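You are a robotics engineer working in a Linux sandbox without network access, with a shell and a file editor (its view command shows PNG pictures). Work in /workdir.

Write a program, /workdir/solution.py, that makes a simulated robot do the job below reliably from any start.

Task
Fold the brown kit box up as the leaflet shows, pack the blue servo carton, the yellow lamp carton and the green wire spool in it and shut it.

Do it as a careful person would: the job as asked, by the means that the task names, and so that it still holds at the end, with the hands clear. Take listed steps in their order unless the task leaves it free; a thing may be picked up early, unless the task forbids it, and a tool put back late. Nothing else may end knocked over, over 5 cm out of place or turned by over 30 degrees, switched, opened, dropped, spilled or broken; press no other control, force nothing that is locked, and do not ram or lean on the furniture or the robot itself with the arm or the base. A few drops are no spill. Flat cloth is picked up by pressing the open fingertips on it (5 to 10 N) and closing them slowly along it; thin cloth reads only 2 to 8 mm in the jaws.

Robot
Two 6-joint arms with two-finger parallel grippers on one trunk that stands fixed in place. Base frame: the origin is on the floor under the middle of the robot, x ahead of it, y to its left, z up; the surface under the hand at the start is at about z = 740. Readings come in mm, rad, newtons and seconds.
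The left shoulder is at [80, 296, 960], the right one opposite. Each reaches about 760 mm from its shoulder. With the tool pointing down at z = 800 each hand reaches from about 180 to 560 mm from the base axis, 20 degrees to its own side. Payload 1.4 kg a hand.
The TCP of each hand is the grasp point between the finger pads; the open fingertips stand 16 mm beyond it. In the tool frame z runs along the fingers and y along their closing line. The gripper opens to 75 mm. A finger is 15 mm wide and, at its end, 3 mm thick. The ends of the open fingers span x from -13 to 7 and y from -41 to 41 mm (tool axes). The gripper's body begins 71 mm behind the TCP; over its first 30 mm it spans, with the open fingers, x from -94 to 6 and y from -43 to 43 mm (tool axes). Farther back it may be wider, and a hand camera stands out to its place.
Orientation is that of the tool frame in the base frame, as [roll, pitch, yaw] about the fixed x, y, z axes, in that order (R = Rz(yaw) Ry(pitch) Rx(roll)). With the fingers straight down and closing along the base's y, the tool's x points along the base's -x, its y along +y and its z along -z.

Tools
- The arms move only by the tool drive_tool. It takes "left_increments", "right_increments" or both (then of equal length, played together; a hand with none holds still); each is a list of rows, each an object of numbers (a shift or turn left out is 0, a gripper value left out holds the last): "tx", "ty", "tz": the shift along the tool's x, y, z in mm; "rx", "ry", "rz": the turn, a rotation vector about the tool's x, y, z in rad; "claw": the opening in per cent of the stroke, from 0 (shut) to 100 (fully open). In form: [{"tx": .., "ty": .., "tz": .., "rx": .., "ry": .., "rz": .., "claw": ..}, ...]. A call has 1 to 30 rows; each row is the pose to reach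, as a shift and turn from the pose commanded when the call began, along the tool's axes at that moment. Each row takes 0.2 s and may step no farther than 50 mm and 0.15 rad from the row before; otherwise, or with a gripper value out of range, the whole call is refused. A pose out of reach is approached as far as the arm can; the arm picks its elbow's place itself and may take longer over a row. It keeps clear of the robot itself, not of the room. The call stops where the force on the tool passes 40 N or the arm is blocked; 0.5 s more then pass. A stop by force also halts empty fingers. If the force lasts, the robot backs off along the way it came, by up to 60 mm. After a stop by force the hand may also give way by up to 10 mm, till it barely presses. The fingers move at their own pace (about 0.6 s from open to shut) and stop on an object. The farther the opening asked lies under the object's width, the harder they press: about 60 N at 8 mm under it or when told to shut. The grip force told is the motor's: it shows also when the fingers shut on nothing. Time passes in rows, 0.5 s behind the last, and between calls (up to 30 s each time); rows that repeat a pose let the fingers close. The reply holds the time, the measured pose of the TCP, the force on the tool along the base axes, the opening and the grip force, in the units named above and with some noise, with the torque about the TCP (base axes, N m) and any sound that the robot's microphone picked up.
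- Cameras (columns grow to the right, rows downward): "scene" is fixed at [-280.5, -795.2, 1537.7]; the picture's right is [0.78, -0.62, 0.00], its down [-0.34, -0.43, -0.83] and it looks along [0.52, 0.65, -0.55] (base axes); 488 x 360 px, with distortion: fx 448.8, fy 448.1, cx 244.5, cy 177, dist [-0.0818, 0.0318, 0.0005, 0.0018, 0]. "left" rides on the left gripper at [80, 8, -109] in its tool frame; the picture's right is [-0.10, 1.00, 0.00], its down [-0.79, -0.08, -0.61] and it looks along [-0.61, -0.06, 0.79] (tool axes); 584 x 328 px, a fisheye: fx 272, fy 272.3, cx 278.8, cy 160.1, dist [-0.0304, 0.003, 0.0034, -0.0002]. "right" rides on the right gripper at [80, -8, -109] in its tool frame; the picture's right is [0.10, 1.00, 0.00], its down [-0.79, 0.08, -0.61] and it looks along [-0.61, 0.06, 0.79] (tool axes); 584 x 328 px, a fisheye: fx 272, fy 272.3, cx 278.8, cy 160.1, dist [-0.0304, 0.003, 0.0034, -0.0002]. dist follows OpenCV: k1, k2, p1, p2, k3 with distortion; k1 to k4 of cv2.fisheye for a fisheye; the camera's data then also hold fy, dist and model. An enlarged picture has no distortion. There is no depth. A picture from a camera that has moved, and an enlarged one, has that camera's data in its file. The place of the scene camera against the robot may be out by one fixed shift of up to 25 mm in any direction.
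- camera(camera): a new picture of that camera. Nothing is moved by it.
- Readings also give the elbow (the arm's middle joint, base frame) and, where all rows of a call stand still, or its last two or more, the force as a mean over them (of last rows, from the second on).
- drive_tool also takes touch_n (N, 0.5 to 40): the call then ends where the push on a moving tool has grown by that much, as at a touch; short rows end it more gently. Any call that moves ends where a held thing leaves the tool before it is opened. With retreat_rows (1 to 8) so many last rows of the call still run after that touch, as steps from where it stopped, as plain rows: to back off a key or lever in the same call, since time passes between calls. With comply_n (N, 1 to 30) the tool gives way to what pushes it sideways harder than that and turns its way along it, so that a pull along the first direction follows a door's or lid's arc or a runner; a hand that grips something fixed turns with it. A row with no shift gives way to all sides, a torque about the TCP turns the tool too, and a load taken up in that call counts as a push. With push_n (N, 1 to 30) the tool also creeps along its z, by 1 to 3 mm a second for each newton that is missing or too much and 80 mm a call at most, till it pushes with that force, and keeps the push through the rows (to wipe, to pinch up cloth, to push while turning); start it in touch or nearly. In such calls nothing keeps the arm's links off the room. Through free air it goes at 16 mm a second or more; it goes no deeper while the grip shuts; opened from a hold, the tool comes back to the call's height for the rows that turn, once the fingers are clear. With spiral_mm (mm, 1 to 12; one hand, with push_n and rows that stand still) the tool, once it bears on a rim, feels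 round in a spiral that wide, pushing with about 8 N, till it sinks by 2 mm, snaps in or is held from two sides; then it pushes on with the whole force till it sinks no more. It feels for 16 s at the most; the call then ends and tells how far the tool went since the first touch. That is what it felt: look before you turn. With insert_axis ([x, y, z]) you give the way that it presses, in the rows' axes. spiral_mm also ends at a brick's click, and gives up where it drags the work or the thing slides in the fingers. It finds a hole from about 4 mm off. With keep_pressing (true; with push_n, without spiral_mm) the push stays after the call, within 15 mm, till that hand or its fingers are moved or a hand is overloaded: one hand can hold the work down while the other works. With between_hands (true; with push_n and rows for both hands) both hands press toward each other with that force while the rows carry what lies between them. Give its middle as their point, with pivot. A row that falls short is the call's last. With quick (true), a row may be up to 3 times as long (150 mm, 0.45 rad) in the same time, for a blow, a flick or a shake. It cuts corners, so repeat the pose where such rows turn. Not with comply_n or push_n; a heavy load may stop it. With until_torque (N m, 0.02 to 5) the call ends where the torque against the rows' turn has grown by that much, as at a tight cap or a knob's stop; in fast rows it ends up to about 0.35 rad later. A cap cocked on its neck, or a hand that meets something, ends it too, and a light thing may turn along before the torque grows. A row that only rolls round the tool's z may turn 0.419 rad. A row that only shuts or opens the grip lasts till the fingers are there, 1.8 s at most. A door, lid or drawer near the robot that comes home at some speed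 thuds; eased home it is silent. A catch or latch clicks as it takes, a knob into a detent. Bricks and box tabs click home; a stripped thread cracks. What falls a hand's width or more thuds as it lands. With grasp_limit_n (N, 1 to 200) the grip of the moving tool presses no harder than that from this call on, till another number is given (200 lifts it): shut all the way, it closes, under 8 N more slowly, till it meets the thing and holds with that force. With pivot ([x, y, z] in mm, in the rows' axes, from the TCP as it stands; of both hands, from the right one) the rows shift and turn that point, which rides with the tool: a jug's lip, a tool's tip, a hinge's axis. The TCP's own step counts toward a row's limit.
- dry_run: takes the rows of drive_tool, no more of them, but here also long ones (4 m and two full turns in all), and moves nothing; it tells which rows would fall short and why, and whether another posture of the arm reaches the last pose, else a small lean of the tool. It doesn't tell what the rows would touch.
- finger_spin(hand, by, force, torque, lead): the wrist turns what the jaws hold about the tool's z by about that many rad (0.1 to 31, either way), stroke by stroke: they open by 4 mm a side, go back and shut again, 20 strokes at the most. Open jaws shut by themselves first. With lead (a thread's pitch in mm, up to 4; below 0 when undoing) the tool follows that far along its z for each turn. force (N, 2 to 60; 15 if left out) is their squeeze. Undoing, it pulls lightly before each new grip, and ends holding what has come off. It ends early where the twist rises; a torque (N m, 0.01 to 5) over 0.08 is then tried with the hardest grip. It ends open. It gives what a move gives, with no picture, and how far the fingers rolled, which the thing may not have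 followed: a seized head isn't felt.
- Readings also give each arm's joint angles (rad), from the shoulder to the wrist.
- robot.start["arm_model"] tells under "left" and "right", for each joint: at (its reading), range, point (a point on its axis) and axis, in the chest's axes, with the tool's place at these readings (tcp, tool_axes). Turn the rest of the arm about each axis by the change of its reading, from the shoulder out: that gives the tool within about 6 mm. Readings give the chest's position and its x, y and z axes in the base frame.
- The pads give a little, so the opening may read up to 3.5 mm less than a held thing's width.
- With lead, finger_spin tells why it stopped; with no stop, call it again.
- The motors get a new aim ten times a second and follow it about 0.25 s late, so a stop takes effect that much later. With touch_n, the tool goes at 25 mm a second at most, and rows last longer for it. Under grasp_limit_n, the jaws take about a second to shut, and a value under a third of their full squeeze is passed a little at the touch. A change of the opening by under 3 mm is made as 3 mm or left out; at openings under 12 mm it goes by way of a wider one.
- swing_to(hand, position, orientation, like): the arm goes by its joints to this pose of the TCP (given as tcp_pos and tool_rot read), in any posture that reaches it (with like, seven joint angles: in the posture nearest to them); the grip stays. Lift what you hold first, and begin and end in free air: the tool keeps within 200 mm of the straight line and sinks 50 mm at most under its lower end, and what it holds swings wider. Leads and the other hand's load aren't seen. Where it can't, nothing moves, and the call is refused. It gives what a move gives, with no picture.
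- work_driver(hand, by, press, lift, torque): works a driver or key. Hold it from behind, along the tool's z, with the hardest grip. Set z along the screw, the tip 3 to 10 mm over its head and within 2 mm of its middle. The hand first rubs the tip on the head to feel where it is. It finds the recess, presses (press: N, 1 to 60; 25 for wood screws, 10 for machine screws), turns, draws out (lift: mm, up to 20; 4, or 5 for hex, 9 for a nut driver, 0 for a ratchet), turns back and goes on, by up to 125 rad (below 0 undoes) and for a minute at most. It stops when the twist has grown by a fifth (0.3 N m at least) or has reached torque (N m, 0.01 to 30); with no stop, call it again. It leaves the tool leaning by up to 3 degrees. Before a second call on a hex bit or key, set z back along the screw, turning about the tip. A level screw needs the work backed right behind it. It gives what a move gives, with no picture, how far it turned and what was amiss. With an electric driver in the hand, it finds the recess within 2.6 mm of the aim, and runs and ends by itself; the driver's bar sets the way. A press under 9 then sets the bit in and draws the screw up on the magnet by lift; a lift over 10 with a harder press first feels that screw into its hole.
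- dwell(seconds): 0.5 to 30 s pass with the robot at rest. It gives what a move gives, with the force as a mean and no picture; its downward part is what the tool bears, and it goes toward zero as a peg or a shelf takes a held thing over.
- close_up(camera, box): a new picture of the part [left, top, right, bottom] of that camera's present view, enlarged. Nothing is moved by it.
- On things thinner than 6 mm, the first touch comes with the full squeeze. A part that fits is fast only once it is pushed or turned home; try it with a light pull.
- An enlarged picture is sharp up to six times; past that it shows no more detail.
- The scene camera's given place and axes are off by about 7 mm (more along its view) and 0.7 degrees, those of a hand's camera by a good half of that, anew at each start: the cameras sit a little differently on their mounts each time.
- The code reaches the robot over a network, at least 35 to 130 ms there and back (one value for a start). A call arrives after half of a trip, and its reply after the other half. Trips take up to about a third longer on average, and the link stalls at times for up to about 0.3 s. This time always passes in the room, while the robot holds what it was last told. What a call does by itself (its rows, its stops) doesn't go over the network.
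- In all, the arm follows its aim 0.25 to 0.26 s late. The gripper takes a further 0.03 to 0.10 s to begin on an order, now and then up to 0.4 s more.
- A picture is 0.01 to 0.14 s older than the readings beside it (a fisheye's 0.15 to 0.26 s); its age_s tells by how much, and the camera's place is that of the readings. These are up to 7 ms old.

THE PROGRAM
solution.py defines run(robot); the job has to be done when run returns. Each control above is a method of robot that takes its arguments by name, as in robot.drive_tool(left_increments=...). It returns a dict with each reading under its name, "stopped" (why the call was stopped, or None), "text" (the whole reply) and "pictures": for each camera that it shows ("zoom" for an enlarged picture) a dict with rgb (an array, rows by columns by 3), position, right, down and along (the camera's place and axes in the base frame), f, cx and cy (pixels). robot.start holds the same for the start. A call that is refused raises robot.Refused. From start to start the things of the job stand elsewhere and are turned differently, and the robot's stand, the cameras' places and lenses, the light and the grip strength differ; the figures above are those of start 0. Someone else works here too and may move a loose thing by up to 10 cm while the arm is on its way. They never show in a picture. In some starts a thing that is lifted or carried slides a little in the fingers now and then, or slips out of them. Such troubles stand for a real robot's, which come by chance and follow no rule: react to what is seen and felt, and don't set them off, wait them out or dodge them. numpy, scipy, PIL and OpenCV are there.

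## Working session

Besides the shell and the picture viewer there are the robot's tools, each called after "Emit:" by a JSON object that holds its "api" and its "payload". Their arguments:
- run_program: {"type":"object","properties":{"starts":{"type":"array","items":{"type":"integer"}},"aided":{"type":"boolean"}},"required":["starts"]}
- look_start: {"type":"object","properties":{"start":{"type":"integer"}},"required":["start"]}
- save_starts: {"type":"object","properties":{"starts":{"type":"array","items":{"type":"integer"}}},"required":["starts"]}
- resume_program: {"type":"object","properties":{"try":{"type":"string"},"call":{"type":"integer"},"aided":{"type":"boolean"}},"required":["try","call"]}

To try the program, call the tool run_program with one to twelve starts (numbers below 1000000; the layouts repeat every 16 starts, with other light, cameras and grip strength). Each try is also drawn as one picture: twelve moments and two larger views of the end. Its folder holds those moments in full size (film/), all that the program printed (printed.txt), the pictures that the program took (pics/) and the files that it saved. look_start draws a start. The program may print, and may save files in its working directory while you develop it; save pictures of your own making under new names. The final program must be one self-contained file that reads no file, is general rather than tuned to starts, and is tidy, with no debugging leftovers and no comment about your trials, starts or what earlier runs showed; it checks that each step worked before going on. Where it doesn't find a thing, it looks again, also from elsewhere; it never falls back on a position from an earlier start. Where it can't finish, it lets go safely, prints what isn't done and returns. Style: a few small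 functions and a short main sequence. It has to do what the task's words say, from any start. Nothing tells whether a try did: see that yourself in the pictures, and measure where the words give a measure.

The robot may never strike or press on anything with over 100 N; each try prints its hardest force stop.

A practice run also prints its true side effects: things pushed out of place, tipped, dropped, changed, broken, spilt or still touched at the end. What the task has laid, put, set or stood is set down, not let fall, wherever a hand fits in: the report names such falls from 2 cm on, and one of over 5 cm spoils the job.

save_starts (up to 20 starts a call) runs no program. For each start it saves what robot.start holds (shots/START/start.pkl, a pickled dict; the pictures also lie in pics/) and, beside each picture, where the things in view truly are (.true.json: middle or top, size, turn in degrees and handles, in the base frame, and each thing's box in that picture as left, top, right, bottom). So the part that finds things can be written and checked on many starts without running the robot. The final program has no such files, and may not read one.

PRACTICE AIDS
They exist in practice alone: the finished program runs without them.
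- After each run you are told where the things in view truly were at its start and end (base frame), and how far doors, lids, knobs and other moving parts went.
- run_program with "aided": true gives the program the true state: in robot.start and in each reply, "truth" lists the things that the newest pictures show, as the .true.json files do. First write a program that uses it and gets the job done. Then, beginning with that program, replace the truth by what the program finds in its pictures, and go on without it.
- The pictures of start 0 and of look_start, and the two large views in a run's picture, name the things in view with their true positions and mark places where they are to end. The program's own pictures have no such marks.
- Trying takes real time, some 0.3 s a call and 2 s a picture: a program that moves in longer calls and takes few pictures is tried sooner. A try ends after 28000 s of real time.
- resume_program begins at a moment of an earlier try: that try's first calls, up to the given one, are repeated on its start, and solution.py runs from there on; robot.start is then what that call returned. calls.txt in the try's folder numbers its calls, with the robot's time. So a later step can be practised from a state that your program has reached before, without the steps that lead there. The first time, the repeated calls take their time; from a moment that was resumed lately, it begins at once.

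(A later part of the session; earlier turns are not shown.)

```bash
cd /workdir/dev; cat p1_geom.py p3_box.py
```

```text
from copy import copy
from functools import cached_property
from typing import Callable, NamedTuple

import cv2
import numpy as np
from numpy.linalg import inv, norm
from scipy.ndimage import map_coordinates, minimum_filter1d
from scipy.spatial.transform import Rotation

TABLE_Z = 740.0
X, Y, Z = np.eye(3)
CROSS = np.swapaxes(np.cross(np.eye(3)[:, None], np.eye(3)), 1, 2)


# ---------------------------------------------------------------- rigid frames

def frame(position=(0, 0, 0), rotation=np.eye(3)):
    """One pose, or an array of poses."""
    T = np.zeros(np.broadcast_shapes(np.shape(position)[:-1], np.shape(rotation)[:-2]) + (4, 4))
    T[..., :3, :3], T[..., :3, 3], T[..., 3, 3] = rotation, position, 1
    return T


def rot(axis, degrees):
    angle = np.radians(degrees)[..., None, None]
    K = (CROSS @ unit(axis)[..., None, :, None])[..., 0]
    return np.eye(3) + np.sin(angle) * K + (1 - np.cos(angle)) * K @ K


def unit(v):
    return np.asarray(v, float) / (norm(v, axis=-1, keepdims=True) + 1e-12)


def dot(a, b):
    return (a * b).sum(-1)


def exp6(v):
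    return frame(v[:3], Rotation.from_rotvec(v[3:6]).as_matrix())


def log6(T):
    return np.r_[T[:3, 3], Rotation.from_matrix(T[:3, :3]).as_rotvec()]


def apply(T, points):
    """One point or an array of them, carried by one pose or by each of many."""
    shift = T[..., :3, 3] if T.ndim == 2 or np.ndim(points) == 1 else T[..., None, :3, 3]
    return np.asarray(points, float) @ np.swapaxes(T[..., :3, :3], -1, -2) + shift


def grid(*values):
    """All combinations, as one array for each list of values."""
    return [a.ravel() for a in np.meshgrid(*values, indexing="ij")]


def level(x, y, yaw, z=0.0):
    """Poses that are shifted and turned about the vertical."""
    return frame(np.stack(np.broadcast_arrays(x, y, z), -1), rot(Z, yaw))


def yaw_of(T):
    return np.degrees(np.arctan2(T[..., 1, 0], T[..., 0, 0]))


class Block(NamedTuple):
    """A cuboid: its frame, and two opposite corners in it."""
    pose: np.ndarray
    low: tuple
    high: tuple


def distances(blocks, points):
    """From points (..., 3) to each of the blocks."""
    poses, low, high = map(np.array, zip(*blocks))
    T = inv(poses)
    local = (points @ T[:, :3, :3].reshape(-1, 3).T).reshape(*points.shape[:-1], len(T), 3) + T[:, :3, 3]
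    outside = local - np.clip(local, low, high)
    return np.sqrt(np.einsum("...k,...k", outside, outside))


# ---------------------------------------------------------------- kinematics

class Chain:
    """Forward and inverse kinematics of one arm, from the robot's own arm model."""

    JOINTS = [0, 1, 3, 4, 5, 6]
    FINGER_BALLS, UPPER_BALLS = 10, 3
    MASSES = (0.0, 1.5, 1.0, 0.5, 0.4, 0.7)

    def __init__(self, start, side):
        model = start["arm_model"][side]
        chest = frame(start["chest position"], np.transpose(start["chest axes"]))
        self.at = np.array(model["at"])[self.JOINTS]
        self.low, self.high = np.array(model["range"])[self.JOINTS].T
        self.points = apply(chest, model["point"])[self.JOINTS]
        self.axes = unit(model["axis"])[self.JOINTS] @ chest[:3, :3].T
        self.tool = chest @ frame(model["tcp"], Rotation.from_matrix(np.transpose(model["tool_axes"])).as_matrix())
        self.sign, self.offsets, self.stand = np.sign(self.axes[0, 2]), np.zeros(6), np.eye(4)
        tool, p, _ = self.joints(np.array([0, 0, 0, 0, np.pi / 2, 0]))
        self.base = p[0, :2]
        self.shoulder = np.array([p[1, 0] - p[0, 0], p[1, 2]])
        self.upper, self.lower, self.link = norm(p[2] - p[1]), norm(p[3] - p[2]), p[4, 2] - p[3, 2]
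        self.bend = np.arctan2(p[3, 0] - p[2, 0], p[3, 2] - p[2, 2])
        self.wrist = apply(inv(tool), p[3] + self.link * Z)

    def correct(self, offsets, shift, lean):
        """Give the joints offsets and the stand a lean, such that the tool lies by this shift from where it read at the start."""
        self.offsets, self.stand = offsets, np.eye(4)
        self.stand = frame(self.tool[:3, 3] + shift, rot(Y, lean)) @ frame(-self.pose(self.at)[:3, 3])

    def joints(self, q):
        """Tool pose, and a point on each joint's axis with the axis' direction, for joint angles (..., 6)."""
        turns = rot(self.axes, np.degrees(q + self.offsets - self.at))
        T = frame(self.points - (turns @ self.points[..., None])[..., 0], turns)
        for k in range(6):
            T[..., k, :, :] = (T[..., k - 1, :, :] if k else self.stand) @ T[..., k, :, :]
        points, axes = ((T[..., :3, :3] @ v[..., None])[..., 0] for v in (self.points, self.axes))
        return T[..., 5, :, :] @ self.tool, points + T[..., :3, 3], axes

    def pose(self, q):
        return self.joints(q)[0]

    def sweep(self, start, end):
        """Tool poses from one set of joint angles to another, a row apart."""
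        rate = [self.jacobian(start + k * (end - start)) @ (end - start) for k in (0, 0.5, 1)]
        count = int(max(max(norm(v[:3]) / 40, norm(v[3:]) / 0.118) for v in rate)) + 1
        return self.pose(np.linspace(start, end, count + 1)[1:])

    def jacobian(self, q):
        T, points, axes = self.joints(q)
        return np.c_[np.cross(axes, T[:3, 3] - points), axes].T

    def gravity(self, q):
        """Rough torque of the links' weight on each joint, in N m."""
        T, points, axes = self.joints(q)
        ends = np.vstack([points[1:], apply(T, (-44, 0, -60))])
        moments = np.cross((points + ends)[None] / 2 - points[:, None], -Z) * np.array(self.MASSES)[:, None]
        return 0.0098 * np.triu(np.einsum("jmk,jk->jm", moments, axes)).sum(1)

    def solve(self, T):
        """Joint angles for tool poses (..., 4, 4) and the room left to the nearest limit, in rad."""
        T = inv(self.stand) @ T
        w = apply(T, self.wrist)
        heading = np.arctan2(w[..., 1] - self.base[1], w[..., 0] - self.base[0])
        c, s = np.cos(heading), np.sin(heading)
        x, z = (np.stack([c * T[..., 0, k] + s * T[..., 1, k], c * T[..., 1, k] - s * T[..., 0, k], T[..., 2, k]], -1)
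                for k in (0, 2))
        pitch = np.arctan2(z[..., 0], z[..., 2]) % (2 * np.pi)
        x0 = np.stack([np.cos(pitch), 0 * pitch, -np.sin(pitch)], -1)
        roll = np.arctan2((x * np.cross(z, x0)).sum(-1), (x * x0).sum(-1))
        r = norm(w[..., :2] - self.base, axis=-1) - self.shoulder[0] - self.link * np.sin(pitch)
        h = w[..., 2] - self.shoulder[1] - self.link * np.cos(pitch)
        cosine = (r * r + h * h - self.upper ** 2 - self.lower ** 2) / (2 * self.upper * self.lower)
        knee = np.arccos(np.clip(cosine, -1, 1))
        lift = np.arctan2(r, h) - np.arctan2(self.lower * np.sin(knee), self.upper + self.lower * np.cos(knee))
        elbow = knee - self.bend
        q = np.stack([self.sign * heading, lift, elbow, pitch - lift - elbow,
                      np.pi / 2 - self.sign * np.arcsin(np.clip(z[..., 1], -1, 1)), self.sign * roll], -1) - self.offsets
        room = np.minimum(q - self.low, self.high - q).min(-1)
        return q, np.minimum(room, np.where(cosine < 1, (knee - 0.25) / 2, 0.875 - cosine))

    def balls(self, T, opening):
        """Balls (x, y, z, radius) that cover the hand, the wrist and the forearm at tool poses (..., 4, 4)."""
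        half = opening / 2
        finger = np.array([(-1, half + 1.5, 11, 6), (-6, half + 3, -3, 11), (-8, half + 6, -25, 15), (-20, half + 4, -13, 9), (-28, half + 7, -33, 13)])
        body = [*[(x, y, -57, 17) for x in (-9, -33, -57, -80) for y in (-half - 14, half + 14)],
                *[(x, y, -78, 20) for x in (-12, -44, -79) for y in (-30, 30)], (-80, 0, -102, 18),
                *[(-44, 0, z, 32) for z in (-105, -140, -175)],
                *[(x, 0, -124, 13) for x in (5, 30, 55)], (90, -8 * self.sign, -122, 36)]
        hand = np.vstack([finger, finger * (1, -1, 1, 1), body])
        q = self.solve(T)[0] + self.offsets
        heading, lift, pitch = self.sign * q[..., :1], q[..., 1:2], q[..., 1:4].sum(-1, keepdims=True)
        out = np.cos(heading) * X + np.sin(heading) * Y
        link, across = np.sin(pitch) * out + np.cos(pitch) * Z, np.sin(pitch) * Z - np.cos(pitch) * out
        wrist = apply(inv(self.stand), apply(T, self.wrist))
        knuckle = wrist - self.link * link
        shoulder = np.r_[self.base, self.shoulder[1]] + self.shoulder[0] * out
        elbow = shoulder + self.upper * (np.sin(lift) * out + np.cos(lift) * Z)
        arm = [wrist + 70 * across, knuckle + 25 * link + 55 * across, *np.linspace(knuckle, elbow, 6), *np.linspace(elbow, shoulder, 6)[1:4]]
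        centres = np.concatenate([apply(T, hand[:, :3]), apply(self.stand, np.stack(arm, -2))], -2)
        radii = np.r_[hand[:, 3], 42, 35, [47] * 9]
        return np.concatenate([centres, np.broadcast_to(radii[:, None], centres.shape[:-1] + (1,))], -1)


def gap(a, b):
    """Least distance between two sets of balls."""
    p, q = a[..., :3], np.swapaxes(b[..., :3], -1, -2)
    squares = (p * p).sum(-1, keepdims=True) + (q * q).sum(-2, keepdims=True) - 2 * p @ q
    return (np.sqrt(abs(squares)) - a[..., :, None, 3] - b[..., None, :, 3]).min((-1, -2))


# ---------------------------------------------------------------- the box

CARD = 3.0


def strip(*half):
    """A panel that is symmetric about the blank's long axis, from its right half."""
    return [*half, *[(-x, y) for x, y in half[::-1]]]


# Name: parent, a point on the crease, the way from the crease into the flat panel, outline. The box frame lies
# under the middle of the base, with x toward the right side and y toward the lid.
PANELS = {
    "base": (None, (0, 0), (1, 0), strip((91.5, -81.5), (91.5, 81.5))),
    "front wall": ("base", (0, -81.5), (0, -1), strip((92.2, -129.5), (92.2, -81.5))),
    "wall top": ("front wall", (0, -129.5), (0, -1), strip((88.6, -136.4), (89, -129.5))),
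    "inner wall": ("wall top", (0, -136.4), (0, -1),
                   strip((33, -182.1), (35, -185.2), (65, -185.2), (67, -182.1), (85.9, -182.1), (88.6, -136.4))),
    "back wall": ("base", (0, 81.5), (0, 1), strip((91.4, 81.5), (91.4, 130))),
    "lid": ("back wall", (0, 130), (0, 1), strip((87.4, 130), (87.4, 282.8))),
    "lid flap": ("lid", (0, 282.8), (0, 1), strip((82, 282.8), (70.4, 322.7))),
}
for word, s in (("right", 1), ("left", -1)):
    for name, parent, crease, way, outline in (
            ("side", "base", (91.5, 0), (1, 0), [(91.5, -78.4), (139.5, -78.4), (139.5, 78.4), (91.5, 78.4)]),
            ("front ear", word + " side", (116, -78.4), (0, -1),
             [(95.1, -137.8), (127.6, -137.8), (137.6, -117.7), (137.6, -78.4), (95.1, -78.4)]),
            ("back ear", word + " side", (116, 78.4), (0, 1),
             [(94.8, 78.4), (137.5, 78.4), (137.5, 114.1), (127.4, 134.2), (94.8, 134.2)]),
            ("lid wing", "lid", (87.4, 220), (1, 0), [(87.4, 136.1), (95.3, 138.5), (103.7, 144.2), (112.4, 154.4), (120.4, 167.4),
                                                      (126.8, 180.8), (126.8, 260.8), (87.4, 276.2)])):
        PANELS[f"{word} {name}"] = (parent, (s * crease[0], crease[1]), (s * way[0], way[1]), [(s * x, y) for x, y in outline[::s]])


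def crease_frame(name):
    """A panel's frame in the flat blank: x from its crease into it, y along the crease, z out of its inner face."""
    _, point, way, _ = PANELS[name]
    return frame((*point, CARD / 2), np.c_[(*way, 0), np.cross(Z, (*way, 0)), Z])


CREASES = list(PANELS)[1:]
JOINTS = {name: (inv(crease_frame(parent)) if parent else np.eye(4)) @ crease_frame(name) for name, (parent, *_) in PANELS.items()}
OUTLINES = {name: apply(inv(crease_frame(name)), [(x, y, CARD / 2) for x, y in PANELS[name][3]]) for name in PANELS}
BOUNDS = {name: (points.min(0) - CARD / 2 * Z, points.max(0) + CARD / 2 * Z) for name, points in OUTLINES.items()}


class Box:
    """Where the box stands and how far each crease is folded, in degrees."""

    def __init__(self, pose, angles=None):
        self.pose, self.angles = pose, {**dict.fromkeys(PANELS, 0.0), **(angles or {})}

    def folded(self, angles):
        return Box(self.pose, {**self.angles, **angles})

    def at(self, pose):
        return Box(pose, self.angles)

    def changed(self, change):
        """The box shifted along its x and y, turned, and with each crease folded further."""
        return Box(self.pose @ level(*change[:3]),
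                   {name: self.angles[name] + more for name, more in zip(CREASES, change[3:])})

    @cached_property
    def frames(self):
        frames, turns = {None: self.pose}, frame(rotation=rot(-Y, [self.angles[name] for name in PANELS]))
        for (name, (parent, *_)), turn in zip(PANELS.items(), turns):
            frames[name] = frames[parent] @ JOINTS[name] @ turn
        return {name: frames[name] for name in PANELS}

    def frame(self, name, angle=None):
        """A panel's frame in the base frame; with an angle, as if its own crease were folded that far."""
        return self.frames[name] if angle is None else self.frames[name] @ frame(rotation=rot(-Y, angle - self.angles[name]))

    def blocks(self):
        return {name: Block(pose, *BOUNDS[name]) for name, pose in self.frames.items()}
```

```bash
cd /workdir/dev; cat p4_hand.py
```

```text
# ---------------------------------------------------------------- the hands

FURNITURE = {"table": Block(np.eye(4), (-2000, -2000, 0), (2000, 2000, TABLE_Z)),
             "shelf": Block(np.eye(4), (-200, -445, 805), (162, 445, 885)),
             "left post": Block(np.eye(4), (10, 250, 885), (115, 350, 1000)),
             "right post": Block(np.eye(4), (10, -350, 885), (115, -250, 1000))}


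class Trouble(Exception):
    """A move did not work, or cannot be done as things stand."""


class Stage(NamedTuple):
    """A moment in a hand's work: the box's state, the tool's pose or a choice of poses, its opening and its push."""
    box: Box
    pose: np.ndarray
    width: float = 0
    force: np.ndarray = np.zeros(3)


class Work(NamedTuple):
    """A choice of paths for a hand: their stages for a given box, what the fingers may touch, and each path's cost."""
    stages_for: Callable
    touched: list
    cost: np.ndarray

    def path(self, box, n):
        return [stage._replace(pose=stage.pose[n]) for stage in self.stages_for(box)]


def linger(rows, count):
    return rows + rows[-1:] * count


class Hand:
    """One arm. Poses are true poses in the base frame; the readings' errors are calibrated out."""

    STIFFNESS = np.array([80.0, 80.0, 80.0, 10.0, 10.0, 10.0])
    FLEX = np.array([0, 0.0005, 0.002, 0.008, 0.008, 0])
    FRICTION = np.array([0.003, 0.006, 0.004, 0.003, 0.003, 0.004])
    MOST_YIELD = 0.29

    def __init__(self, rig, side):
        start = rig.robot.start
        self.rig, self.side, self.nominal, self.chain = rig, side, Chain(start, side), Chain(start, side)
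        self.lead, self.load = np.zeros((2, 6))
        self.command = self.reading()
        self.goal, self.width, self.unsure = self.pose(), self.opening(), True
        self.mount = inv(self.reading()) @ camera_pose(start["pictures"][side])
        self.lens = start["pictures"][side]
        self.grey = table_grey(self.lens["rgb"])

    @property
    def other(self):
        return self.rig.hands[self.side == "left"]

    def pointing(self, position, tilt, roll):
        """The pose in which the fingers point down and, by the tilt, away from the arm's base."""
        away = np.asarray(position)[..., :2] - self.chain.base
        heading = np.degrees(np.arctan2(away[..., 1], away[..., 0]))
        return frame(position, rot(Z, heading) @ rot(Y, 180 - tilt) @ rot(Z, roll))

    def reading(self):
        rotation = Rotation.from_euler("xyz", self.rig.reply[self.side + "_tool_rot"])
        return frame(self.rig.reply[self.side + "_tcp_pos"], rotation.as_matrix())

    def opening(self):
        return self.rig.reply[self.side + "_gripper_width"]

    def balls(self, pose=None):
        return self.chain.balls(self.goal if pose is None else pose, self.width)

    def torque(self):
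        """What the joints press with, from how far they trail their command."""
        lag = self.nominal.solve(self.command)[0] - self.nominal.solve(self.reading())[0]
        return self.STIFFNESS * (lag - np.clip(lag, -0.008, 0.008))

    def pose(self, reading=None):
        """The true pose now, or for an earlier reading in free air."""
        reading, torque = (self.reading(), self.torque()) if reading is None else (reading, 0)
        q = self.nominal.solve(reading)[0]
        return self.chain.pose(q + self.FLEX * (self.chain.gravity(q) - torque)) @ inv(self.nominal.pose(q)) @ reading

    def command_for(self, pose):
        q = self.chain.solve(pose)[0]
        aim = q - self.FLEX * (self.chain.gravity(q) - self.load) + self.lead + self.load / self.STIFFNESS
        return self.nominal.pose(aim) @ inv(self.chain.pose(q)) @ pose

    def plan(self, pose, width=None, force=(0, 0, 0), point=(0, 0, TIP_Z), step=20.0):
        """Commands and openings that lead to a pose in which the tool's point presses with a force.

        Each joint is led by what its friction holds it back, and by what it yields under the force."""
        width = self.width if width is None else width
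        q, end = self.chain.solve(self.goal)[0], self.chain.solve(pose)[0]
        J = self.chain.jacobian(end)
        load = J.T @ np.r_[force, np.cross(pose[:3, :3] @ point, force)] / 1000
        load /= max(1, norm(J[3:] @ (load / self.STIFFNESS)) / self.MOST_YIELD)
        d, give = log6(inv(self.goal) @ pose), J @ ((load - self.load) / self.STIFFNESS)
        count = int(max((norm(d[:3]) + norm(give[:3])) / step, (norm(d[3:]) + norm(give[3:])) / min(0.125, step * 0.008),
                        abs(width - self.width) / 40)) + 1
        start, rows = (self.goal, self.load, self.width), []
        for k in np.arange(1, count + 1) / count:
            self.goal = start[0] @ exp6(d * k)
            self.load, self.width = start[1] + k * (load - start[1]), start[2] + k * (width - start[2])
            last, q = q, self.chain.solve(self.goal)[0]
            self.lead = np.clip(self.lead + 2 * (q - last), -self.FRICTION, self.FRICTION)
            rows.append((self.command_for(self.goal), self.width))
        return rows

    def increments(self, rows):
        steps = [[*log6(inv(self.command) @ command), np.clip(width / 0.75, 0, 100)] for command, width in rows]
        self.command = rows[-1][0]
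        return {self.side + "_increments": [dict(zip(("tx", "ty", "tz", "rx", "ry", "rz", "claw"), map(float, s))) for s in steps]}

    def drive(self, rows, grip=200, others=()):
        """Play the rows, along with those of the other hand; False where the robot stopped them."""
        count = max(len(rows), len(others))
        jobs = [(hand, own + own[-1:] * (count - len(own))) for hand, own in ((self, rows), (self.other, others)) if own]
        for k in range(0, count, 30):
            call = {key: value for hand, own in jobs for key, value in hand.increments(own[k:k + 30]).items()}
            self.rig.ask("drive_tool", **call, grasp_limit_n=grip)
            cut = [hand for hand, _ in jobs if self.rig.reply["stopped"] or f"{hand.side} hand out of reach" in self.rig.reply["text"]]
            for hand in cut:
                hand.command, hand.load, hand.unsure = hand.reading(), np.zeros(6), True
                hand.goal = hand.pose()
            if cut:
                return False
        return True

    def shortfall(self, point):
        """The force that would take the tool's point the rest of the way to its goal."""
        J = self.chain.jacobian(self.chain.solve(self.goal)[0])
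        J = J[:3] + np.cross(J[3:].T, self.goal[:3, :3] @ point).T
        return np.linalg.solve(J / self.STIFFNESS @ J.T / 1000, apply(self.goal, point) - apply(self.pose(), point))

    def move(self, *poses, grip=200, **how):
        return self.drive([row for pose in poses for row in self.plan(pose, **how)], grip)

    def swing(self, pose):
        """Go through free air by the joints; this also makes the commanded pose known."""
        self.goal, self.unsure, (self.lead, self.load) = pose, False, np.zeros((2, 6))
        self.command = self.command_for(pose)
        self.rig.ask("swing_to", hand=self.side, position=self.command[:3, 3].tolist(),
                     orientation=Rotation.from_matrix(self.command[:3, :3]).as_euler("xyz").tolist())

    def clearance(self, poses, width, box, touched=()):
        """Least distance to the box and the other things; the fingers may touch the named ones."""
        balls, blocks = self.chain.balls(poses, width)[..., :-Chain.UPPER_BALLS, :], {**box.blocks(), **self.rig.things}
        near = distances(blocks.values(), balls[..., :3])
        near[..., :Chain.FINGER_BALLS, [name in touched for name in blocks]] = np.inf
        return (near.min(-1) - balls[..., 3]).min(-1)

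    def shortlist(self, stages, touched, cost, least=-np.inf):
        """The paths through the stages that this arm can follow, best first, and their ease: 1 is easy, 0 is at a limit.

        Their ease less their cost is above the least."""
        q, room = self.chain.solve(np.stack([stage.pose for stage in stages], 1))
        ease = np.minimum(np.minimum(room / 0.3, (2.55 - q[..., 2]) / 0.4).min(-1), 1)
        ease[abs(np.diff(q, axis=1)).max((1, 2)) > 2] = 0
        order = np.argsort(cost - ease + self.rig.random.uniform(0, 0.1, len(ease)))
        floor = np.maximum(0, least + cost)
        order, found = order[(ease > floor)[order]], np.zeros(0, int)
        while len(order) and len(found) < 150:
            some, order = order[:200], order[200:]
            for box, poses, width, force in stages:
                if not len(some):
                    break
                ease[some] = np.minimum(ease[some], self.clearance(poses[some], width, box, touched) / 6)
                some = some[(ease > floor)[some] & ((force[2] > -8) | (self.rig.inland(poses[some, :3, 3]) > 45))]
            found = np.r_[found, some]
        found = found[np.argsort((cost - ease)[found])]
        return found, ease[found]

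    def route(self, pose, width):
        """Poses along a way by the joints that keeps clear of everything; two bends in it are tried here and there."""
        start, end = self.chain.solve(self.goal)[0], self.chain.solve(pose)[0]
        avoid, random = self.other.balls(), self.rig.random
        bends, best = np.linspace(start, end, 5)[[1, 3]], (np.inf, None)
        for trial in range(300):
            tried = bends + (trial > 0) * random.normal(0, random.choice((0.05, 0.15, 0.35)), (2, 6)) * random.permutation((trial % 2, 1))[:, None]
            stops = [start, *np.clip(tried, self.chain.low + 0.08, self.chain.high - 0.08), end]
            T = np.concatenate([[self.goal], *map(self.chain.sweep, stops, stops[1:])])
            free = np.minimum(self.clearance(T, width, self.rig.box), gap(self.chain.balls(T, width), avoid) - 20)
            steps = np.arange(len(T))
            lack = np.minimum(25, np.minimum(free[0] + 2 * steps, free[-1] + 2 * steps[::-1]) - 4) - free
            if lack.clip(0).sum() + len(T) / 2 < best[0]:
                bends, best = tried, (lack.clip(0).sum() + len(T) / 2, lack.max(), [*T[1:-1], pose])
            if best[1] <= 0:
                break
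        return best[2] if best[1] < 15 else None

    def travel(self, pose, width=None, first=False):
        """Go to a pose by a free way. An idle other hand makes room for that, unless this one has to go first."""
        for step in (41, 41, 20, 10):
            width = self.width if width is None else width
            way = self.route(pose, width)
            if way is None and not first and not self.other.load.any():
                self.other.park(True)
            elif way and self.move(*way, width=width, step=step):
                return self.swing(pose) if self.unsure else None
        raise Trouble(f"no free way for the {self.side} hand")

    def park(self, first=False):
        homes = self.pointing(np.array([(250, 400, 1000), (250, 320, 1010), (270, 240, 1020)]) * (1, -self.chain.sign, 1), 0, 0)
        home = homes[self.clearance(homes, 75, self.rig.box).clip(max=35).argmax()]
        if norm(log6(inv(self.goal) @ home)) > 1:
            self.travel(home, first=first)

    def let_go(self):
        """If the hand is at something, open it a little and draw it back along its fingers."""
        self.command, self.load, self.unsure = self.reading(), np.zeros(6), True
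        self.goal, self.width = self.pose(), self.opening()
        if self.clearance(self.goal, self.width, self.rig.box) < 8:
            self.drive(linger(self.plan(self.goal, min(self.width + 20, 75)), 2))
            self.move(frame(20 * Z) @ self.goal @ frame(-45 * Z))

    def sight(self, pose):
        return Sight(self.lens, pose @ self.mount, np.vstack([self.balls(pose), self.other.balls()]))

    def view(self):
        self.rig.ask("dwell", seconds=0.5)
        picture, pose = self.rig.robot.camera(camera=self.side)["pictures"][self.side], self.pose()
        return View(picture, pose @ self.mount, np.vstack([self.balls(pose), self.other.balls()]), self.grey)


class Rig:
    """The robot, its last readings, and what is known of the box, the table and the things on it."""

    def __init__(self, robot):
        self.robot, self.reply, self.random = robot, robot.start, np.random.default_rng(0)
        self.box, self.doubt, self.locked = Box(np.eye(4)), dict.fromkeys(CREASES, 0.0), {}
        self.things, self.edge, self.clicks = dict(FURNITURE), np.eye(4), 0
        self.hands = [Hand(self, "left"), Hand(self, "right")]

    def ask(self, control, **arguments):
        self.reply = getattr(self.robot, control)(**arguments)
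        self.clicks += self.reply["text"].count("click")

    def inland(self, points):
        """How far beyond the table's near edge the points lie."""
        return apply(inv(self.edge), points)[..., 0]
```

```bash
cd /workdir/dev; cat p6_fold.py
```

```text
# ---------------------------------------------------------------- sharing out the work and placing the box for it

DOWN = rot(Y, 180)
TIP = np.array([-1.0, 0.0, TIP_Z])
HOLD = -17.0 * Z
SIDES, RAISED = ("right side", "left side"), 21
STATIONS = {"right side": (410, -60, 155), "left side": (380, -60, 150), "left back ear": (400, -60, 148), "right front ear": (400, -60, 148),
            "right back ear": (400, -40, 210), "left front ear": (400, -40, 210), "inner wall": (400, -40, 180), "back wall": (400, -10, 180),
            "right lid wing": (425, 30, 52), "left lid wing": (425, -30, 128), "lid flap": (420, -30, 108), "lid": (410, -20, 175)}


class Plan(NamedTuple):
    """Which hand does a piece of work, by which of its paths, and by which path the other hand holds the box."""
    merit: float = -np.inf
    hand: Hand = None
    path: int = 0
    hold: int = 0


def leanings(tilts):
    """Turns of the tool in which the fingers lean from straight down in all directions."""
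    tilt, heading, roll = grid(tilts, np.arange(0, 360, 30), np.arange(0, 360, 30))
    keep = (tilt > 0) | (heading == 0)
    return (rot(rot(Z, heading) @ X, tilt) @ rot(Z, roll) @ DOWN)[keep]


def holding(rig, low=(-60, -55), high=(60, 55)):
    """The work of a hand that holds the base down somewhere in this part of it."""
    spots = np.c_[rig.random.uniform(low, high, (2000, 2)), np.full(2000, CARD)]
    holds = frame(spots, rig.random.choice(leanings((0, 10, 20, 29)), len(spots))) @ frame(-TIP)

    def stages_for(box):
        return [Stage(box, box.pose @ frame(70 * Z) @ holds), Stage(box, box.pose @ frame(2 * Z) @ holds, 0, HOLD)]

    return Work(stages_for, ["base", "table"], 2 + 2 * holds[:, 2, 2] + rig.random.uniform(0, 0.2, len(spots)))


def pair_up(hand, stages, paths, ease, cost, hold, best):
    """The best plan so far, or a better one in which a hand takes one of these paths while the other holds the box."""
    holds = hold.stages_for(stages[0].box)
    holds[1] = holds[1]._replace(box=stages[-2].box)
    helps, steady = hand.other.shortlist(holds, hold.touched, hold.cost)
    theirs = np.concatenate([hand.other.chain.balls(stage.pose[helps], stage.width) for stage in holds[1::3]], 1)
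    for n, own in list(zip(paths, ease))[::1 + len(paths) // 40]:
        if not len(helps) or own - cost[n] < best.merit + 0.05:
            break
        balls = np.array([hand.chain.balls(stage.pose[n], stage.width) for stage in stages])
        joint = np.minimum(np.minimum(steady, own), (gap(balls[:, None], theirs).min(0) - 20) / 25)
        merit = np.where(joint > 0, joint - hold.cost[helps] - cost[n], -np.inf)
        best = Plan(merit.max(), hand, n, helps[merit.argmax()]) if merit.max() > best.merit else best
    return best


def share_out(rig, stages, work, hold=None, least=-np.inf):
    """The best plan for a piece of work, with more than the least merit; it is 1 where all is easy. With none, it names no hand."""
    best = Plan(least)
    for hand in rig.hands:
        paths, ease = hand.shortlist(stages, work.touched, work.cost, best.merit)
        if len(paths):
            best = pair_up(hand, stages, paths, ease, work.cost, hold, best) if hold else Plan(ease[0] - work.cost[paths[0]], hand, paths[0])
    return best


def place_of(box):
    return np.r_[box.pose[:2, 3], yaw_of(box.pose) % 360]


def room_at(rig, places):
    """How far the box would be from other things and from tipping off the table at these places (x, y, yaw), and how far it would hang over."""
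    box, poses = rig.box.at(np.eye(4)), level(*np.moveaxis(places, -1, 0), TABLE_Z)
    frames = np.array([*box.frames.values()])[EDGE_PANEL[::4]]
    rim = (frames[:, :3, :3] @ EDGE_POINT[::4, :, None])[..., 0] + frames[:, :3, 3]
    points = apply(poses, rim)
    free = distances([block for name, block in rig.things.items() if name != "table" and not packed(rig, name)], points).min((-1, -2))
    return np.minimum(free, rig.inland(apply(poses, (-40 * Y, 60 * Y))).min(-1) - 25), (-rig.inland(points[..., rim[:, 2] < 8, :])).max(-1).clip(0)


def way_to(rig, place):
    """Places by which the box can slide to a place without meeting anything; None if there are none."""
    start = place_of(rig.box)
    least = min(12, room_at(rig, start)[0] - 1)
    for detour in np.linspace(0, 1, 60):
        middle = start + (place - start) * rig.random.uniform(0, 1, 3) + detour * rig.random.normal(0, (60, 60, 10))
        stops = np.array([start, middle, place] if detour else [start, place])
        if room_at(rig, np.linspace(stops[:-1], stops[1:], 12))[0].min() > least:
            return stops[1:]
    return None


def better_way(rig, work, hold, station, merit):
    """The way to a place near the station where a piece of work has more than this merit; None if there is none."""
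    offsets = rig.random.normal(0, (45, 70, 20), (600, 3)) * np.linspace(0, 2, 600)[:, None]
    free, overhang = room_at(rig, station + offsets)
    cost = norm(offsets / (250, 350, 130), axis=1) + overhang / 800 + (50 - free).clip(0) / 120
    stages, best = work.stages_for(rig.box), None
    for judged, n in enumerate([n for n in np.argsort(cost) if free[n] > 14][:200]):
        pose = level(*(station + offsets[n]), TABLE_Z)
        moved = [stage._replace(box=stage.box.at(pose), pose=pose @ inv(rig.box.pose) @ stage.pose) for stage in stages]
        plan = share_out(rig, moved, work, hold, max(merit, -1.5))
        way = way_to(rig, station + offsets[n]) if plan.hand else None
        if way is not None:
            best, merit = way, plan.merit + 0.1
        if best is not None and merit > 0.5 - judged / 80:
            break
    return best


def arrange(rig, work, hold, station):
    """Plan a piece of work. Where the box stands badly for it, it is slid to a better place first, and items in the way are put aside."""
    loose = sorted((name for name in ITEMS if not packed(rig, name)), key=lambda name: norm(rig.things[name].pose[:2, 3] - station[:2]))
    movable, slid = max(rig.box.angles[name] for name in SIDES) > RAISED, 0
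    while True:
        plan = share_out(rig, work.stages_for(rig.box), work, hold)
        poor = plan.merit < (-0.3 if not slid else -9)
        way = better_way(rig, work, hold, np.array(station), plan.merit + 0.3) if poor and movable and slid < 3 else None
        print('  plan', where(rig.box.pose), round(plan.merit, 2), plan.hand and plan.hand.side, 'way', way if way is None else way.round().tolist())
        if way is not None:
            slid += 1
            for place in way:
                slide(rig, place)
        elif plan.hand:
            return plan
        elif loose:
            put_aside(rig, loose.pop(0), station)
        else:
            raise Trouble("the work is out of reach")


def take_place(rig, work, plan):
    """The hand goes to its first stage and looks; gives its path as the box then stands."""
    first = work.path(rig.box, plan.path)[0]
    plan.hand.travel(first.pose, first.width)
    confirm(plan.hand)
    return work.path(rig.box, plan.path)


def take_over(rig, work, plan):
    """One hand works alone; gives that hand and its path."""
    plan.hand.other.park()
    return plan.hand, take_place(rig, work, plan)


def take_places(rig, work, hold, station):
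    """One hand holds the box down and the other goes to its first stage; gives that hand, its path and the rest of the holder's."""
    plan = arrange(rig, work, hold, station)
    hand, helper = plan.hand, plan.hand.other
    if gap(hand.balls(), helper.balls(np.array([stage.pose for stage in hold.path(rig.box, plan.hold)[:2]]))).min() < 40:
        hand.park()
    above, on, *rest = take_place(rig, hold, Plan(0, helper, plan.hold))
    helper.drive(helper.plan(above.pose) + helper.plan(frame(12 * Z) @ on.pose) + helper.plan(frame(-2 * Z) @ on.pose, step=8)
                 + helper.plan(helper.goal, force=HOLD, point=TIP))
    print('  hold', helper.side, apply(inv(rig.box.pose) @ helper.pose(), (6, 0, TIP_Z)), (inv(rig.box.pose) @ helper.pose())[:3, 2].round(2).tolist())
    first, *stages = take_place(rig, work, plan)
    hand.move(first.pose)
    print('  work', hand.side, (inv(rig.box.pose) @ stages[0].pose)[:3, [0, 2, 3]].T.round(2).tolist())
    return hand, stages, rest


def leave(hand, *poses):
    """Take the working hand away by these poses, then the holding one."""
    helper = hand.other
    hand.drive([row for pose in poses for row in hand.plan(pose)], others=helper.plan(helper.goal, force=HOLD, point=TIP))
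    helper.move(helper.goal, frame(70 * Z) @ helper.goal)


# ---------------------------------------------------------------- moves of one hand

def set_of(peak):
    """The angle that a crease springs back to."""
    return 0.6 * np.maximum(peak - 13, 0)


def low_corner(turns):
    """The tool's x of the fingertips' lower corner."""
    return -1 - 7 * np.sign(turns[..., 2, 0].round(3))


def pry(rig, name):
    """One finger holds the card down, the other takes a flap's edge, and the hand tilts."""
    print('PRY', name)
    tabs = name == "inner wall"
    edge = apply(inv(Box(rig.box.pose).frame(name)) @ rig.box.frame(name), (BOUNDS[name][1][0] - 3 * tabs, 0, -CARD / 2))
    back, press, flat = min(70.5 - edge[0], 32), -19 * Z, edge[2] < 1.5
    wide, narrow = 75, edge[0] + back
    along, lean, side, tilt = grid(np.linspace(-1, 1, 7) * (20 if tabs else 58), np.arange(-36, 37, 6), (1, -1), (42, 35, 28, 21))
    turns = rot(X, lean) @ rot(Z, 90 * side) @ DOWN

    def tips(width):
        return np.c_[low_corner(turns), side * (width / 2 + 1.5), 0 * side + TIP_Z]

    def poses(box, width, slope, height=0):
        inner = frame((-back, 0, CARD / 2 + height) + np.multiply.outer(along, Y), rot(-Y, slope) @ turns)
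        return Box(box.pose).frame(name) @ inner @ frame(-tips(width))

    def stages_for(box):
        return [Stage(box, poses(box, wide, -2, max(edge[2], 0) + 45), wide), Stage(box, poses(box, wide, -2), wide, press),
                Stage(box.folded({name: 60}), poses(box, narrow, tilt), wide)]

    lying = ["table", name, *(panel for panel in PANELS if rig.box.frame(panel)[2, 2] > 0.7)]
    work = Work(stages_for, lying, abs(lean) / 70 + abs(along) / 400 + (42 - tilt) / 50)
    plan = arrange(rig, work, None, STATIONS[name if name in SIDES else "inner wall"])
    hand, (above, on, _) = take_over(rig, work, plan)
    box, n, grip = rig.box, plan.path, 12 if flat else 8
    tip = tips(narrow)[n]
    between = tip * (1, 0.5 if flat else 0.8, 1)
    print('  along', along[n], 'lean', lean[n], 'side', side[n], 'tilt', tilt[n])
    rows = hand.plan(above.pose) + hand.plan(frame(8 * Z) @ on.pose) + hand.plan(on.pose, step=8)
    rows += hand.plan(on.pose, force=press, point=between) + hand.plan(poses(box, narrow, -2)[n], narrow, press, between)
    if hand.drive(rows + hand.plan(hand.goal, 0, press, between)[-1:] * 2, grip):
        trace(hand, 'squeezed')
        hand.move(poses(box, narrow - 4, tilt)[n], force=press, point=tip, step=35, grip=grip)
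        trace(hand, 'tilted')
    rows = hand.plan(hand.goal @ frame((tips(narrow - 4) - tips(wide))[n]), wide, press / 4, tip)
    hand.drive(rows + hand.plan(poses(box, wide, tilt / 2, 25)[n]) + hand.plan(poses(box, wide, -2, 75)[n], step=30))
    crease = "wall top" if tabs else name
    review(hand, {crease: box.angles[crease] + 9})


def finger_points(opening):
    """Points on the fingers' outer edges, in the tool frame."""
    z = np.arange(TIP_Z, -45, -3)
    x, y = np.interp(z, *FINGER_SLOPE) + 1.8 * (z > 15), 0.95 + np.interp(z, *FINGER_THICKNESS)
    return np.vstack([np.c_[a + 0 * z, s * (b + opening / 2), z] for a, b in ((FINGER_EDGE_X, y), (x, y / 2 + 1.5)) for s in (1, -1)])


def carrying(rig, name, peak=0, shift=np.zeros(3)):
    """The work of pinching a side and turning it to a peak angle, or of sliding the box by it by a shift (x, y, yaw)."""
    (low, high), random, rest, count = BOUNDS[name], rig.random, rig.box.angles[name], 4000
    tips = random.uniform((8, low[1] + 10, 0), (high[0] - 10, high[1] - 10, 0), (count, 3))
    least, most = (86, 87) if rig.locked else (rest, max(rest + 10, min(rest + 48, 90)))
    lean, hold = random.uniform((-60, least), (60, most), (count, 2)).T
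    grips = frame(tips, rot(Z, lean) @ rot(Y, -90) @ rot(Z, random.choice((90, 270), count))) @ frame(-TIP)
    short = np.radians(hold - rest)
    around = frame(np.c_[high[0] * (np.cos(short) - 1), 0 * short, np.minimum(10 - high[0] * np.sin(short), 0)]) @ grips
    keep = apply(rig.box.frame(name, hold) @ around, finger_points(44))[..., 2].min(1) > TABLE_Z + 0.5
    hold, grips, around = hold[keep], grips[keep], around[keep]
    last = np.maximum(least, set_of(np.maximum(hold, peak)))

    def stages_for(box):
        states = [box.at(level(*(place_of(box) + share * shift), TABLE_Z)) for share in np.linspace(0, 1, 4)]
        held = [(state, np.maximum(hold, peak * share)) for state, share in zip(states, (0, 0.7, 0.85, 1))] + [(states[-1], last)]
        first, end, away = box.frame(name, hold), states[-1].frame(name, last), frame(65 * X)
        return [Stage(box, first @ away @ around, 44), Stage(box, first @ around, 44),
                *(Stage(state.folded({name: angle.mean()}), state.frame(name, angle) @ grips, CARD) for state, angle in held),
                *(Stage(states[-1].folded({name: last.mean()}), end @ back @ grips, 30) for back in (np.eye(4), away))]

    cost = abs(lean) / 150 + tips[:, 0] / 200 + (tips[:, 0] - 29).clip(0) / 10
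    return Work(stages_for, [name, "table"], cost[keep] + (hold - rest) / 100)


def carry(rig, name, work, plan):
    hand, (above, around, *held, opened, away) = take_over(rig, work, plan)
    hand.move(above.pose, around.pose)
    hand.drive(linger(hand.plan(around.pose, 20), 1) + hand.plan(held[0].pose, 0, step=12) + hand.plan(held[0].pose, 0)[-1:] * 3)
    trace(hand, f'pinched {name} {apply(inv(truth(rig).frame(name)) @ held[0].pose, TIP)} {(inv(rig.box.pose) @ held[0].pose)[:3, 2].round(2).tolist()}')
    done = hand.move(*(stage.pose for stage in held), force=-3 * Z)
    trace(hand, 'carried')
    if not done:
        raise Trouble("the box cannot be carried by its side")
    hand.drive(linger(hand.plan(opened.pose, 30), 2) + hand.plan(away.pose))
    rig.box = away.box.folded(rig.locked)
    review(hand, {} if rig.locked else {name: away.box.angles[name]})


def slide(rig, place):
    """Take the box by a raised side and slide it to a place, in as many goes as that needs."""
    for _ in range(6):
        way = place - place_of(rig.box)
        if norm(way / (1, 1, 0.5)) < 14:
            return
        for share in np.array([1, 0.5, 0.3]) / np.ceil(abs(way[2]) / 70 + 0.01):
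            works = [(name, carrying(rig, name, shift=share * way)) for name in SIDES if rig.box.angles[name] > RAISED]
            plan, name, work = max(((share_out(rig, work.stages_for(rig.box), work), name, work) for name, work in works), key=lambda option: option[0].merit)
            if plan.merit > 0:
                break
        if not plan.hand:
            raise Trouble("the box cannot be slid")
        print('SLIDE', (share * way).round(), name, plan.hand.side, round(plan.merit, 2))
        carry(rig, name, work, plan)
        if share > 0.9:
            return


def turn_up(rig, name):
    """Pinch a side that has been pried up and turn it past upright."""
    print('TURN', name)
    work = carrying(rig, name, 115)
    carry(rig, name, work, arrange(rig, work, None, STATIONS[name]))


def ease_of_turning(rig, name):
    """The merit of turning a side up where the box stands, once it has been pried."""
    pried = copy(rig)
    pried.box = rig.box.folded({name: RAISED + 3})
    work = carrying(pried, name, 115)
    return share_out(rig, work.stages_for(pried.box), work).merit


# ---------------------------------------------------------------- moves of two hands

FRONT = ("front wall", "wall top", "inner wall")
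LOCKED = dict.fromkeys((*FRONT, *SIDES, "right front ear", "left front ear"), 89.5)
SPRUNG = {**dict.fromkeys(LOCKED, 86), **dict(zip(FRONT, (52, 45, 62)))}


def from_above(stages):
    """The stages, led by two in which the hand comes down to the first."""
    box, poses, width, _ = stages[0]
    return [Stage(box, frame(height * Z) @ poses, width) for height in (55, 10)] + stages


def bend(hand, stages, most, hold=HOLD, share=0.7, slack=np.inf):
    """Follow the stages against the card's spring, adding force up to the most where the hand falls short.

    The other hand presses down and holds against the push."""
    helper, extra = hand.other, np.zeros(3)
    anchor = apply(helper.pose(), TIP)
    for _, pose, width, force in stages:
        for _ in range(2):
            rows = hand.plan(frame((apply(helper.pose(), TIP) - anchor) * (1, 1, 0)) @ pose, width, force + extra, TIP, step=15)
            against = helper.plan(helper.goal, force=hold - (force + extra) * (share, share, 0), point=TIP)
            if not hand.drive(rows, others=against) and "held thing" not in (hand.rig.reply["stopped"] or ""):
                raise Trouble("a hand was stopped")
            lag = apply(hand.goal, TIP) - apply(hand.pose(), TIP)
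            trace(hand, f'{force @ rig_axes(hand)} {extra @ rig_axes(hand)} lag{lag @ rig_axes(hand)} {(apply(helper.pose(), TIP) - anchor) @ rig_axes(hand)}')
            extra = extra + 0.5 * hand.shortfall(TIP)
            extra *= min(1, most / (norm(extra) + 1e-9))
            if norm(lag) < 6 or norm(extra) > 0.99 * most:
                break
        if hand.opening() > width + 4.5:
            hand.drive(linger(hand.plan(hand.goal, width, force + extra, TIP), 3))
        if norm(lag) > slack or hand.opening() > width + 4.5:
            raise Trouble("the card does not give way")


def touching(box, name, spots, turns):
    """Poses with these turns in which the shut fingers, their tip led toward spots (x, y, 0) of a panel, first touch its outer face.

    Also gives by how much their shaft, 10 mm or more above the tip, meets the panel before the tip does."""
    panel, (low, high) = box.frame(name), BOUNDS[name]
    fingers = (finger_points(0) - TIP) @ np.swapaxes(turns, -1, -2)
    local = spots[:, None] + fingers @ panel[:3, :3]
    depth = np.where(((local[..., :2] > low[:2] - 4) & (local[..., :2] < high[:2] + 4)).all(-1), local[..., 2], -50)
    back = depth.max(-1).clip(0)
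    poses = frame(apply(panel, spots - np.multiply.outer(back + CARD / 2, Z)), turns) @ frame(-TIP)
    return poses, np.where(fingers[..., 2] > 10, depth, -50).max(-1) - np.where(fingers[..., 2] < 5, depth, -50).max(-1)


def push(rig, name, peak, touch, spring, cost):
    """Push a panel round to a peak angle with the shut fingers, hold it there and let it come back.

    The touch gives the fingers' poses for a state of the box, the spring the card's force for an angle and a strain."""
    rest = rig.box.angles[name]

    def stages_for(box):
        angles = (rest - 20, *np.linspace(rest + 20, peak - 12, int((peak - rest) / 25)), peak)
        return from_above([Stage(box.folded({name: max(angle, rest)}), touch(box.folded({name: angle})), 0,
                                 box.frame(name, angle)[:3, 2] * spring(angle, max(angle - max(rest, set_of(angle)), 0))) for angle in angles])

    hand, stages, _ = take_places(rig, Work(stages_for, [name, PANELS[name][0]], cost - cost.min()), holding(rig), STATIONS[name])
    bend(hand, stages, 3)
    rig.ask("dwell", seconds=6 if peak > 120 else 0.5)
    trace(hand, 'held')
    back = [pose for box, pose, *_ in stages[1:] if box.angles[name] > 50][::-1]
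    leave(hand, *back, frame(60 * Z) @ back[-1])
    review(hand, {name: 88, **{side: 80 for side in SIDES if side == PANELS[name][0]}})


def push_side(rig, name, peak):
    print('PUSH', name, peak)
    turns, inward = leanings((0, 10, 20, 30)), Box(np.eye(4)).frame(name, 90)[:3, 2]
    push(rig, name, peak, lambda box: touching(box, name, np.tile(38 * X, (len(turns), 1)), box.pose[:3, :3] @ turns)[0],
         lambda angle, strain: 0.11 * strain + 0.7 * max(angle - 136, 0), 2 * norm(turns[:, :, 2] - unit(inward - 2.5 * Z), axis=1))


def push_ear(rig, name):
    """The hand turns along with the ear, so that the fingers touch it with their tip alone."""
    print('PUSH', name)
    turns, (far, height, follow) = rig.random.choice(leanings((0, 10, 20, 30)), 9000), rig.random.uniform((40, -6, 0), (46, 8, 0.9), (9000, 3)).T
    spots = np.c_[far, height * np.sign(rig.box.frame(name)[2, 1]), 0 * far]

    def touch(box):
        return touching(box, name, spots, rot(-box.frame(name)[:3, 1], follow * (box.angles[name] - 80)) @ box.pose[:3, :3] @ turns)

    cost, side = (height + 6) / 100 + follow / 5, [rig.box.blocks()[PANELS[name][0]]]
    for angle in np.linspace(rig.box.angles[name], 160, 6):
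        poses, overhang = touch(rig.box.folded({name: angle}))
        cost += (overhang + 1).clip(0) / 14 + (4 - distances(side, apply(poses, finger_points(0))).min((1, 2))).clip(0) / 5
    turns, spots, follow, cost = (each[np.argsort(cost)[:2000]] for each in (turns, spots, follow, cost))
    push(rig, name, 162, lambda box: touch(box)[0], lambda angle, strain: 0.03 * strain, cost)


def twist(rig, name, peak):
    """Pinch a wing or the flap, turn it round its crease to a peak angle, and hold it there."""
    print('TWIST', name, peak)
    (low, high), random = BOUNDS[name], rig.random
    tips, lean = random.uniform((12, low[1], 0), (high[0], high[1], 0), (9000, 3)), random.uniform(-125, 125, 9000)
    grips = frame(tips, rot(Z, lean) @ rot(Y, -90) @ rot(Z, random.choice((90, 270), 9000))) @ frame(-TIP)
    outline = OUTLINES[name][:, :2].astype(np.float32)
    inside = np.array([[cv2.pointPolygonTest(outline, p[:2], True) for p in apply(grip, (TIP, TIP - 14 * Z, TIP - 42 * Z))] for grip in grips])
    grips = grips[(inside[:, 0] > 10) & (inside[:, 1] > 5) & (inside[:, 2] < 0) & (grips[:, :3, 2] @ rig.box.frame(name)[2, :3] < 0.3)]
    fingers = apply(inv(rig.box.frame("lid")) @ rig.box.frame(name, peak) @ grips, finger_points(CARD))
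    cramped = (CARD / 2 + 3 - np.where(fingers[..., 0] < BOUNDS["lid"][1][0], fingers[..., 2], 50).min(1)).clip(0)
    last, planned = max(set_of(peak), rig.box.angles[name]), min(peak, 138)

    def stages_for(box):
        rest = box.angles[name]
        steps = [(rest, 50, 45), (rest, 0, 45), *((a, 0, 0) for a in np.linspace(rest, planned, 5)), (last, 0, 25), (last, 55, 25)]
        return [Stage(box.folded({name: angle}), box.frame(name, angle) @ grips @ frame(-back * Z), width) for angle, back, width in steps]

    hold = holding(rig, (-50, -55), (50, 10))
    hand, (around, pinched, *_, opened, away), _ = take_places(rig, Work(stages_for, [name, *BACK], cramped / 4), hold, STATIONS[name])
    grip = inv(pinched.box.frame(name)) @ pinched.pose
    hand.drive(hand.plan(around.pose) + hand.plan(pinched.pose, 15) + hand.plan(pinched.pose, 0)[-1:] * 3)
    trace(hand, f'pinched {apply(grip, TIP)} {grip[:3, 2]} {apply(inv(truth(rig).frame(name)) @ hand.pose(), TIP)}')
    hand.move(*(rig.box.frame(name, angle) @ grip for angle in np.linspace(rig.box.angles[name], peak, 8)))
    rig.ask("dwell", seconds=6 if peak > 130 else 0.5)
    trace(hand, 'held')
    hand.move(*(rig.box.frame(name, angle) @ grip for angle in np.linspace(peak, last, 4)))
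    hand.drive(linger(hand.plan(opened.pose, opened.width), 2))
    leave(hand, away.pose)
    review(hand, {**({"lid flap": 5} if "wing" in name else {}), "lid": rig.box.angles["lid"], name: last})


# Creases of the front wall, the wall top and the inner wall; where the leading fingertip is, from the front wall's crease
# toward the lid and upward; the fingers' tilt and opening; the push toward the lid and upward.
RAISE = (((0, 26, 2), (-112, 7), 42, 0, (0, 0)), ((0, 26, 2), (-84, 8), 42, 0, (0, 0)),
         ((8, 40, 6), (-68, 26), 44, 0, (1.5, 0.7)), ((18, 45, 8), (-57, 47), 46, 0, (2, 1)),
         ((35, 47, 8), (-38, 63), 50, 25, (2, 1)), ((52, 48, 8), (-15, 70), 54, 50, (1.5, 0)),
         ((66, 52, 9), (3, 70), 55, 46, (1.5, -1.8)), ((75, 54, 9), (12, 70), 54, 44, (2, -2.5)),
         ((83, 54, 9), (19, 69), 52, 42, (3.5, -3)), ((90, 54, 9), (25, 67), 50, 41, (5, -4)), ((90, 54, 9), (26, 65), 48, 40, (4, -6)))
WRAP = (((88, 60, 14), (24, 62), 42, 40, (-0.5, -6)), ((87, 92, 17), (25, 46), 31, 39, (-1, -8)),
        ((88, 98, 26), (31, 36), 17, 39, (-1, -9)), ((89, 98, 36), (33, 29), 8, 36, (-1, -9)),
        ((89, 98, 48), (30, 23), 3, 32, (0, -9)), ((89, 95, 64), (23, 17), 0, 25, (0, -9)),
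        ((90, 82, 83), (16, 14), 0, 17, (0, -6)), ((90, 80, 100), (3, 12), 0, 0, (0, -3)))


def roll_front(rig):
    """Push the front wall up, roll its top over the ears and squeeze the inner wall down till its tabs click."""
    print('ROLL')
    along, lean, side = grid((-15, 0, 15), np.arange(-32, 33, 4), (1, -1))

    def stages_for(box):
        stages = []
        for angles, (y, z), tilt, width, force in RAISE + WRAP:
            turns = rot(X, tilt) @ rot(Y, lean) @ rot(Z, 90 + 90 * side) @ DOWN
            tips = np.c_[low_corner(turns), -side * (width / 2 + 3 * (sum(angles) < 170)), 0 * side + TIP_Z]
            poses = box.pose @ frame((0, y - 81.5, z) + np.multiply.outer(along, X), turns) @ frame(-tips)
            stages.append(Stage(box.folded(dict(zip(FRONT, angles))), poses, width, box.pose[:3, :3] @ (0, *force)))
        return from_above(stages)

    work = Work(stages_for, ["table", *FRONT, "right front ear", "left front ear"], abs(lean) / 80 + abs(along) / 100)
    hand, stages, _ = take_places(rig, work, holding(rig), STATIONS["inner wall"])
    bend(hand, stages[:-1], 6)
    end = stages[-1].pose
    for lower in range(4):
        hand.drive(linger(hand.plan(frame(-lower * Z) @ end, 0), 8))
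        trace(hand, f'squeezed')
        if hand.opening() < 11:
            break
        hand.drive(linger(hand.plan(frame(-(lower + 1) * Z) @ end, hand.opening() + 12), 3))
    for grip, down in ((13, 18), (10, 20), (8, 18), (6, 12)):
        if not rig.clicks:
            hand.drive(linger(hand.plan(end, 0, -down * Z, TIP), 10), grip)
            trace(hand, f'eased {grip}')
    hand.drive(linger(hand.plan(end, 30), 2))
    leave(hand, frame(90 * Z) @ end)
    rig.locked, rig.box = {}, rig.box.folded(SPRUNG)
    if tell_apart(hand, LOCKED, SPRUNG) is LOCKED:
        rig.locked = LOCKED
    else:
        rig.clicks = 0
    review(hand, {})


def seat_front(rig):
    """Press on the wall top, so that the tabs go all the way home."""
    print('SEAT')
    turns = leanings((0, 10))
    spots = np.c_[rig.random.uniform(-30, 30, len(turns)), np.tile((-77.5, 51), (len(turns), 1))]

    def stages_for(box):
        return from_above([Stage(box, box.pose @ frame(spots, turns) @ frame(-TIP), 0, -20 * Z)])

    work = Work(stages_for, FRONT, 3 * (1 + turns[:, 2, 2]) + abs(turns[:, 1, 1]))
    hand, (above, near, on) = take_over(rig, work, arrange(rig, work, None, STATIONS["inner wall"]))
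    hand.move(above.pose, near.pose)
    hand.drive(hand.plan(on.pose, step=8) + linger(hand.plan(frame(-2 * Z) @ on.pose, force=on.force, point=TIP), 5))
    trace(hand, 'seated')
    hand.move(on.pose, above.pose)
    review(hand, {})
```

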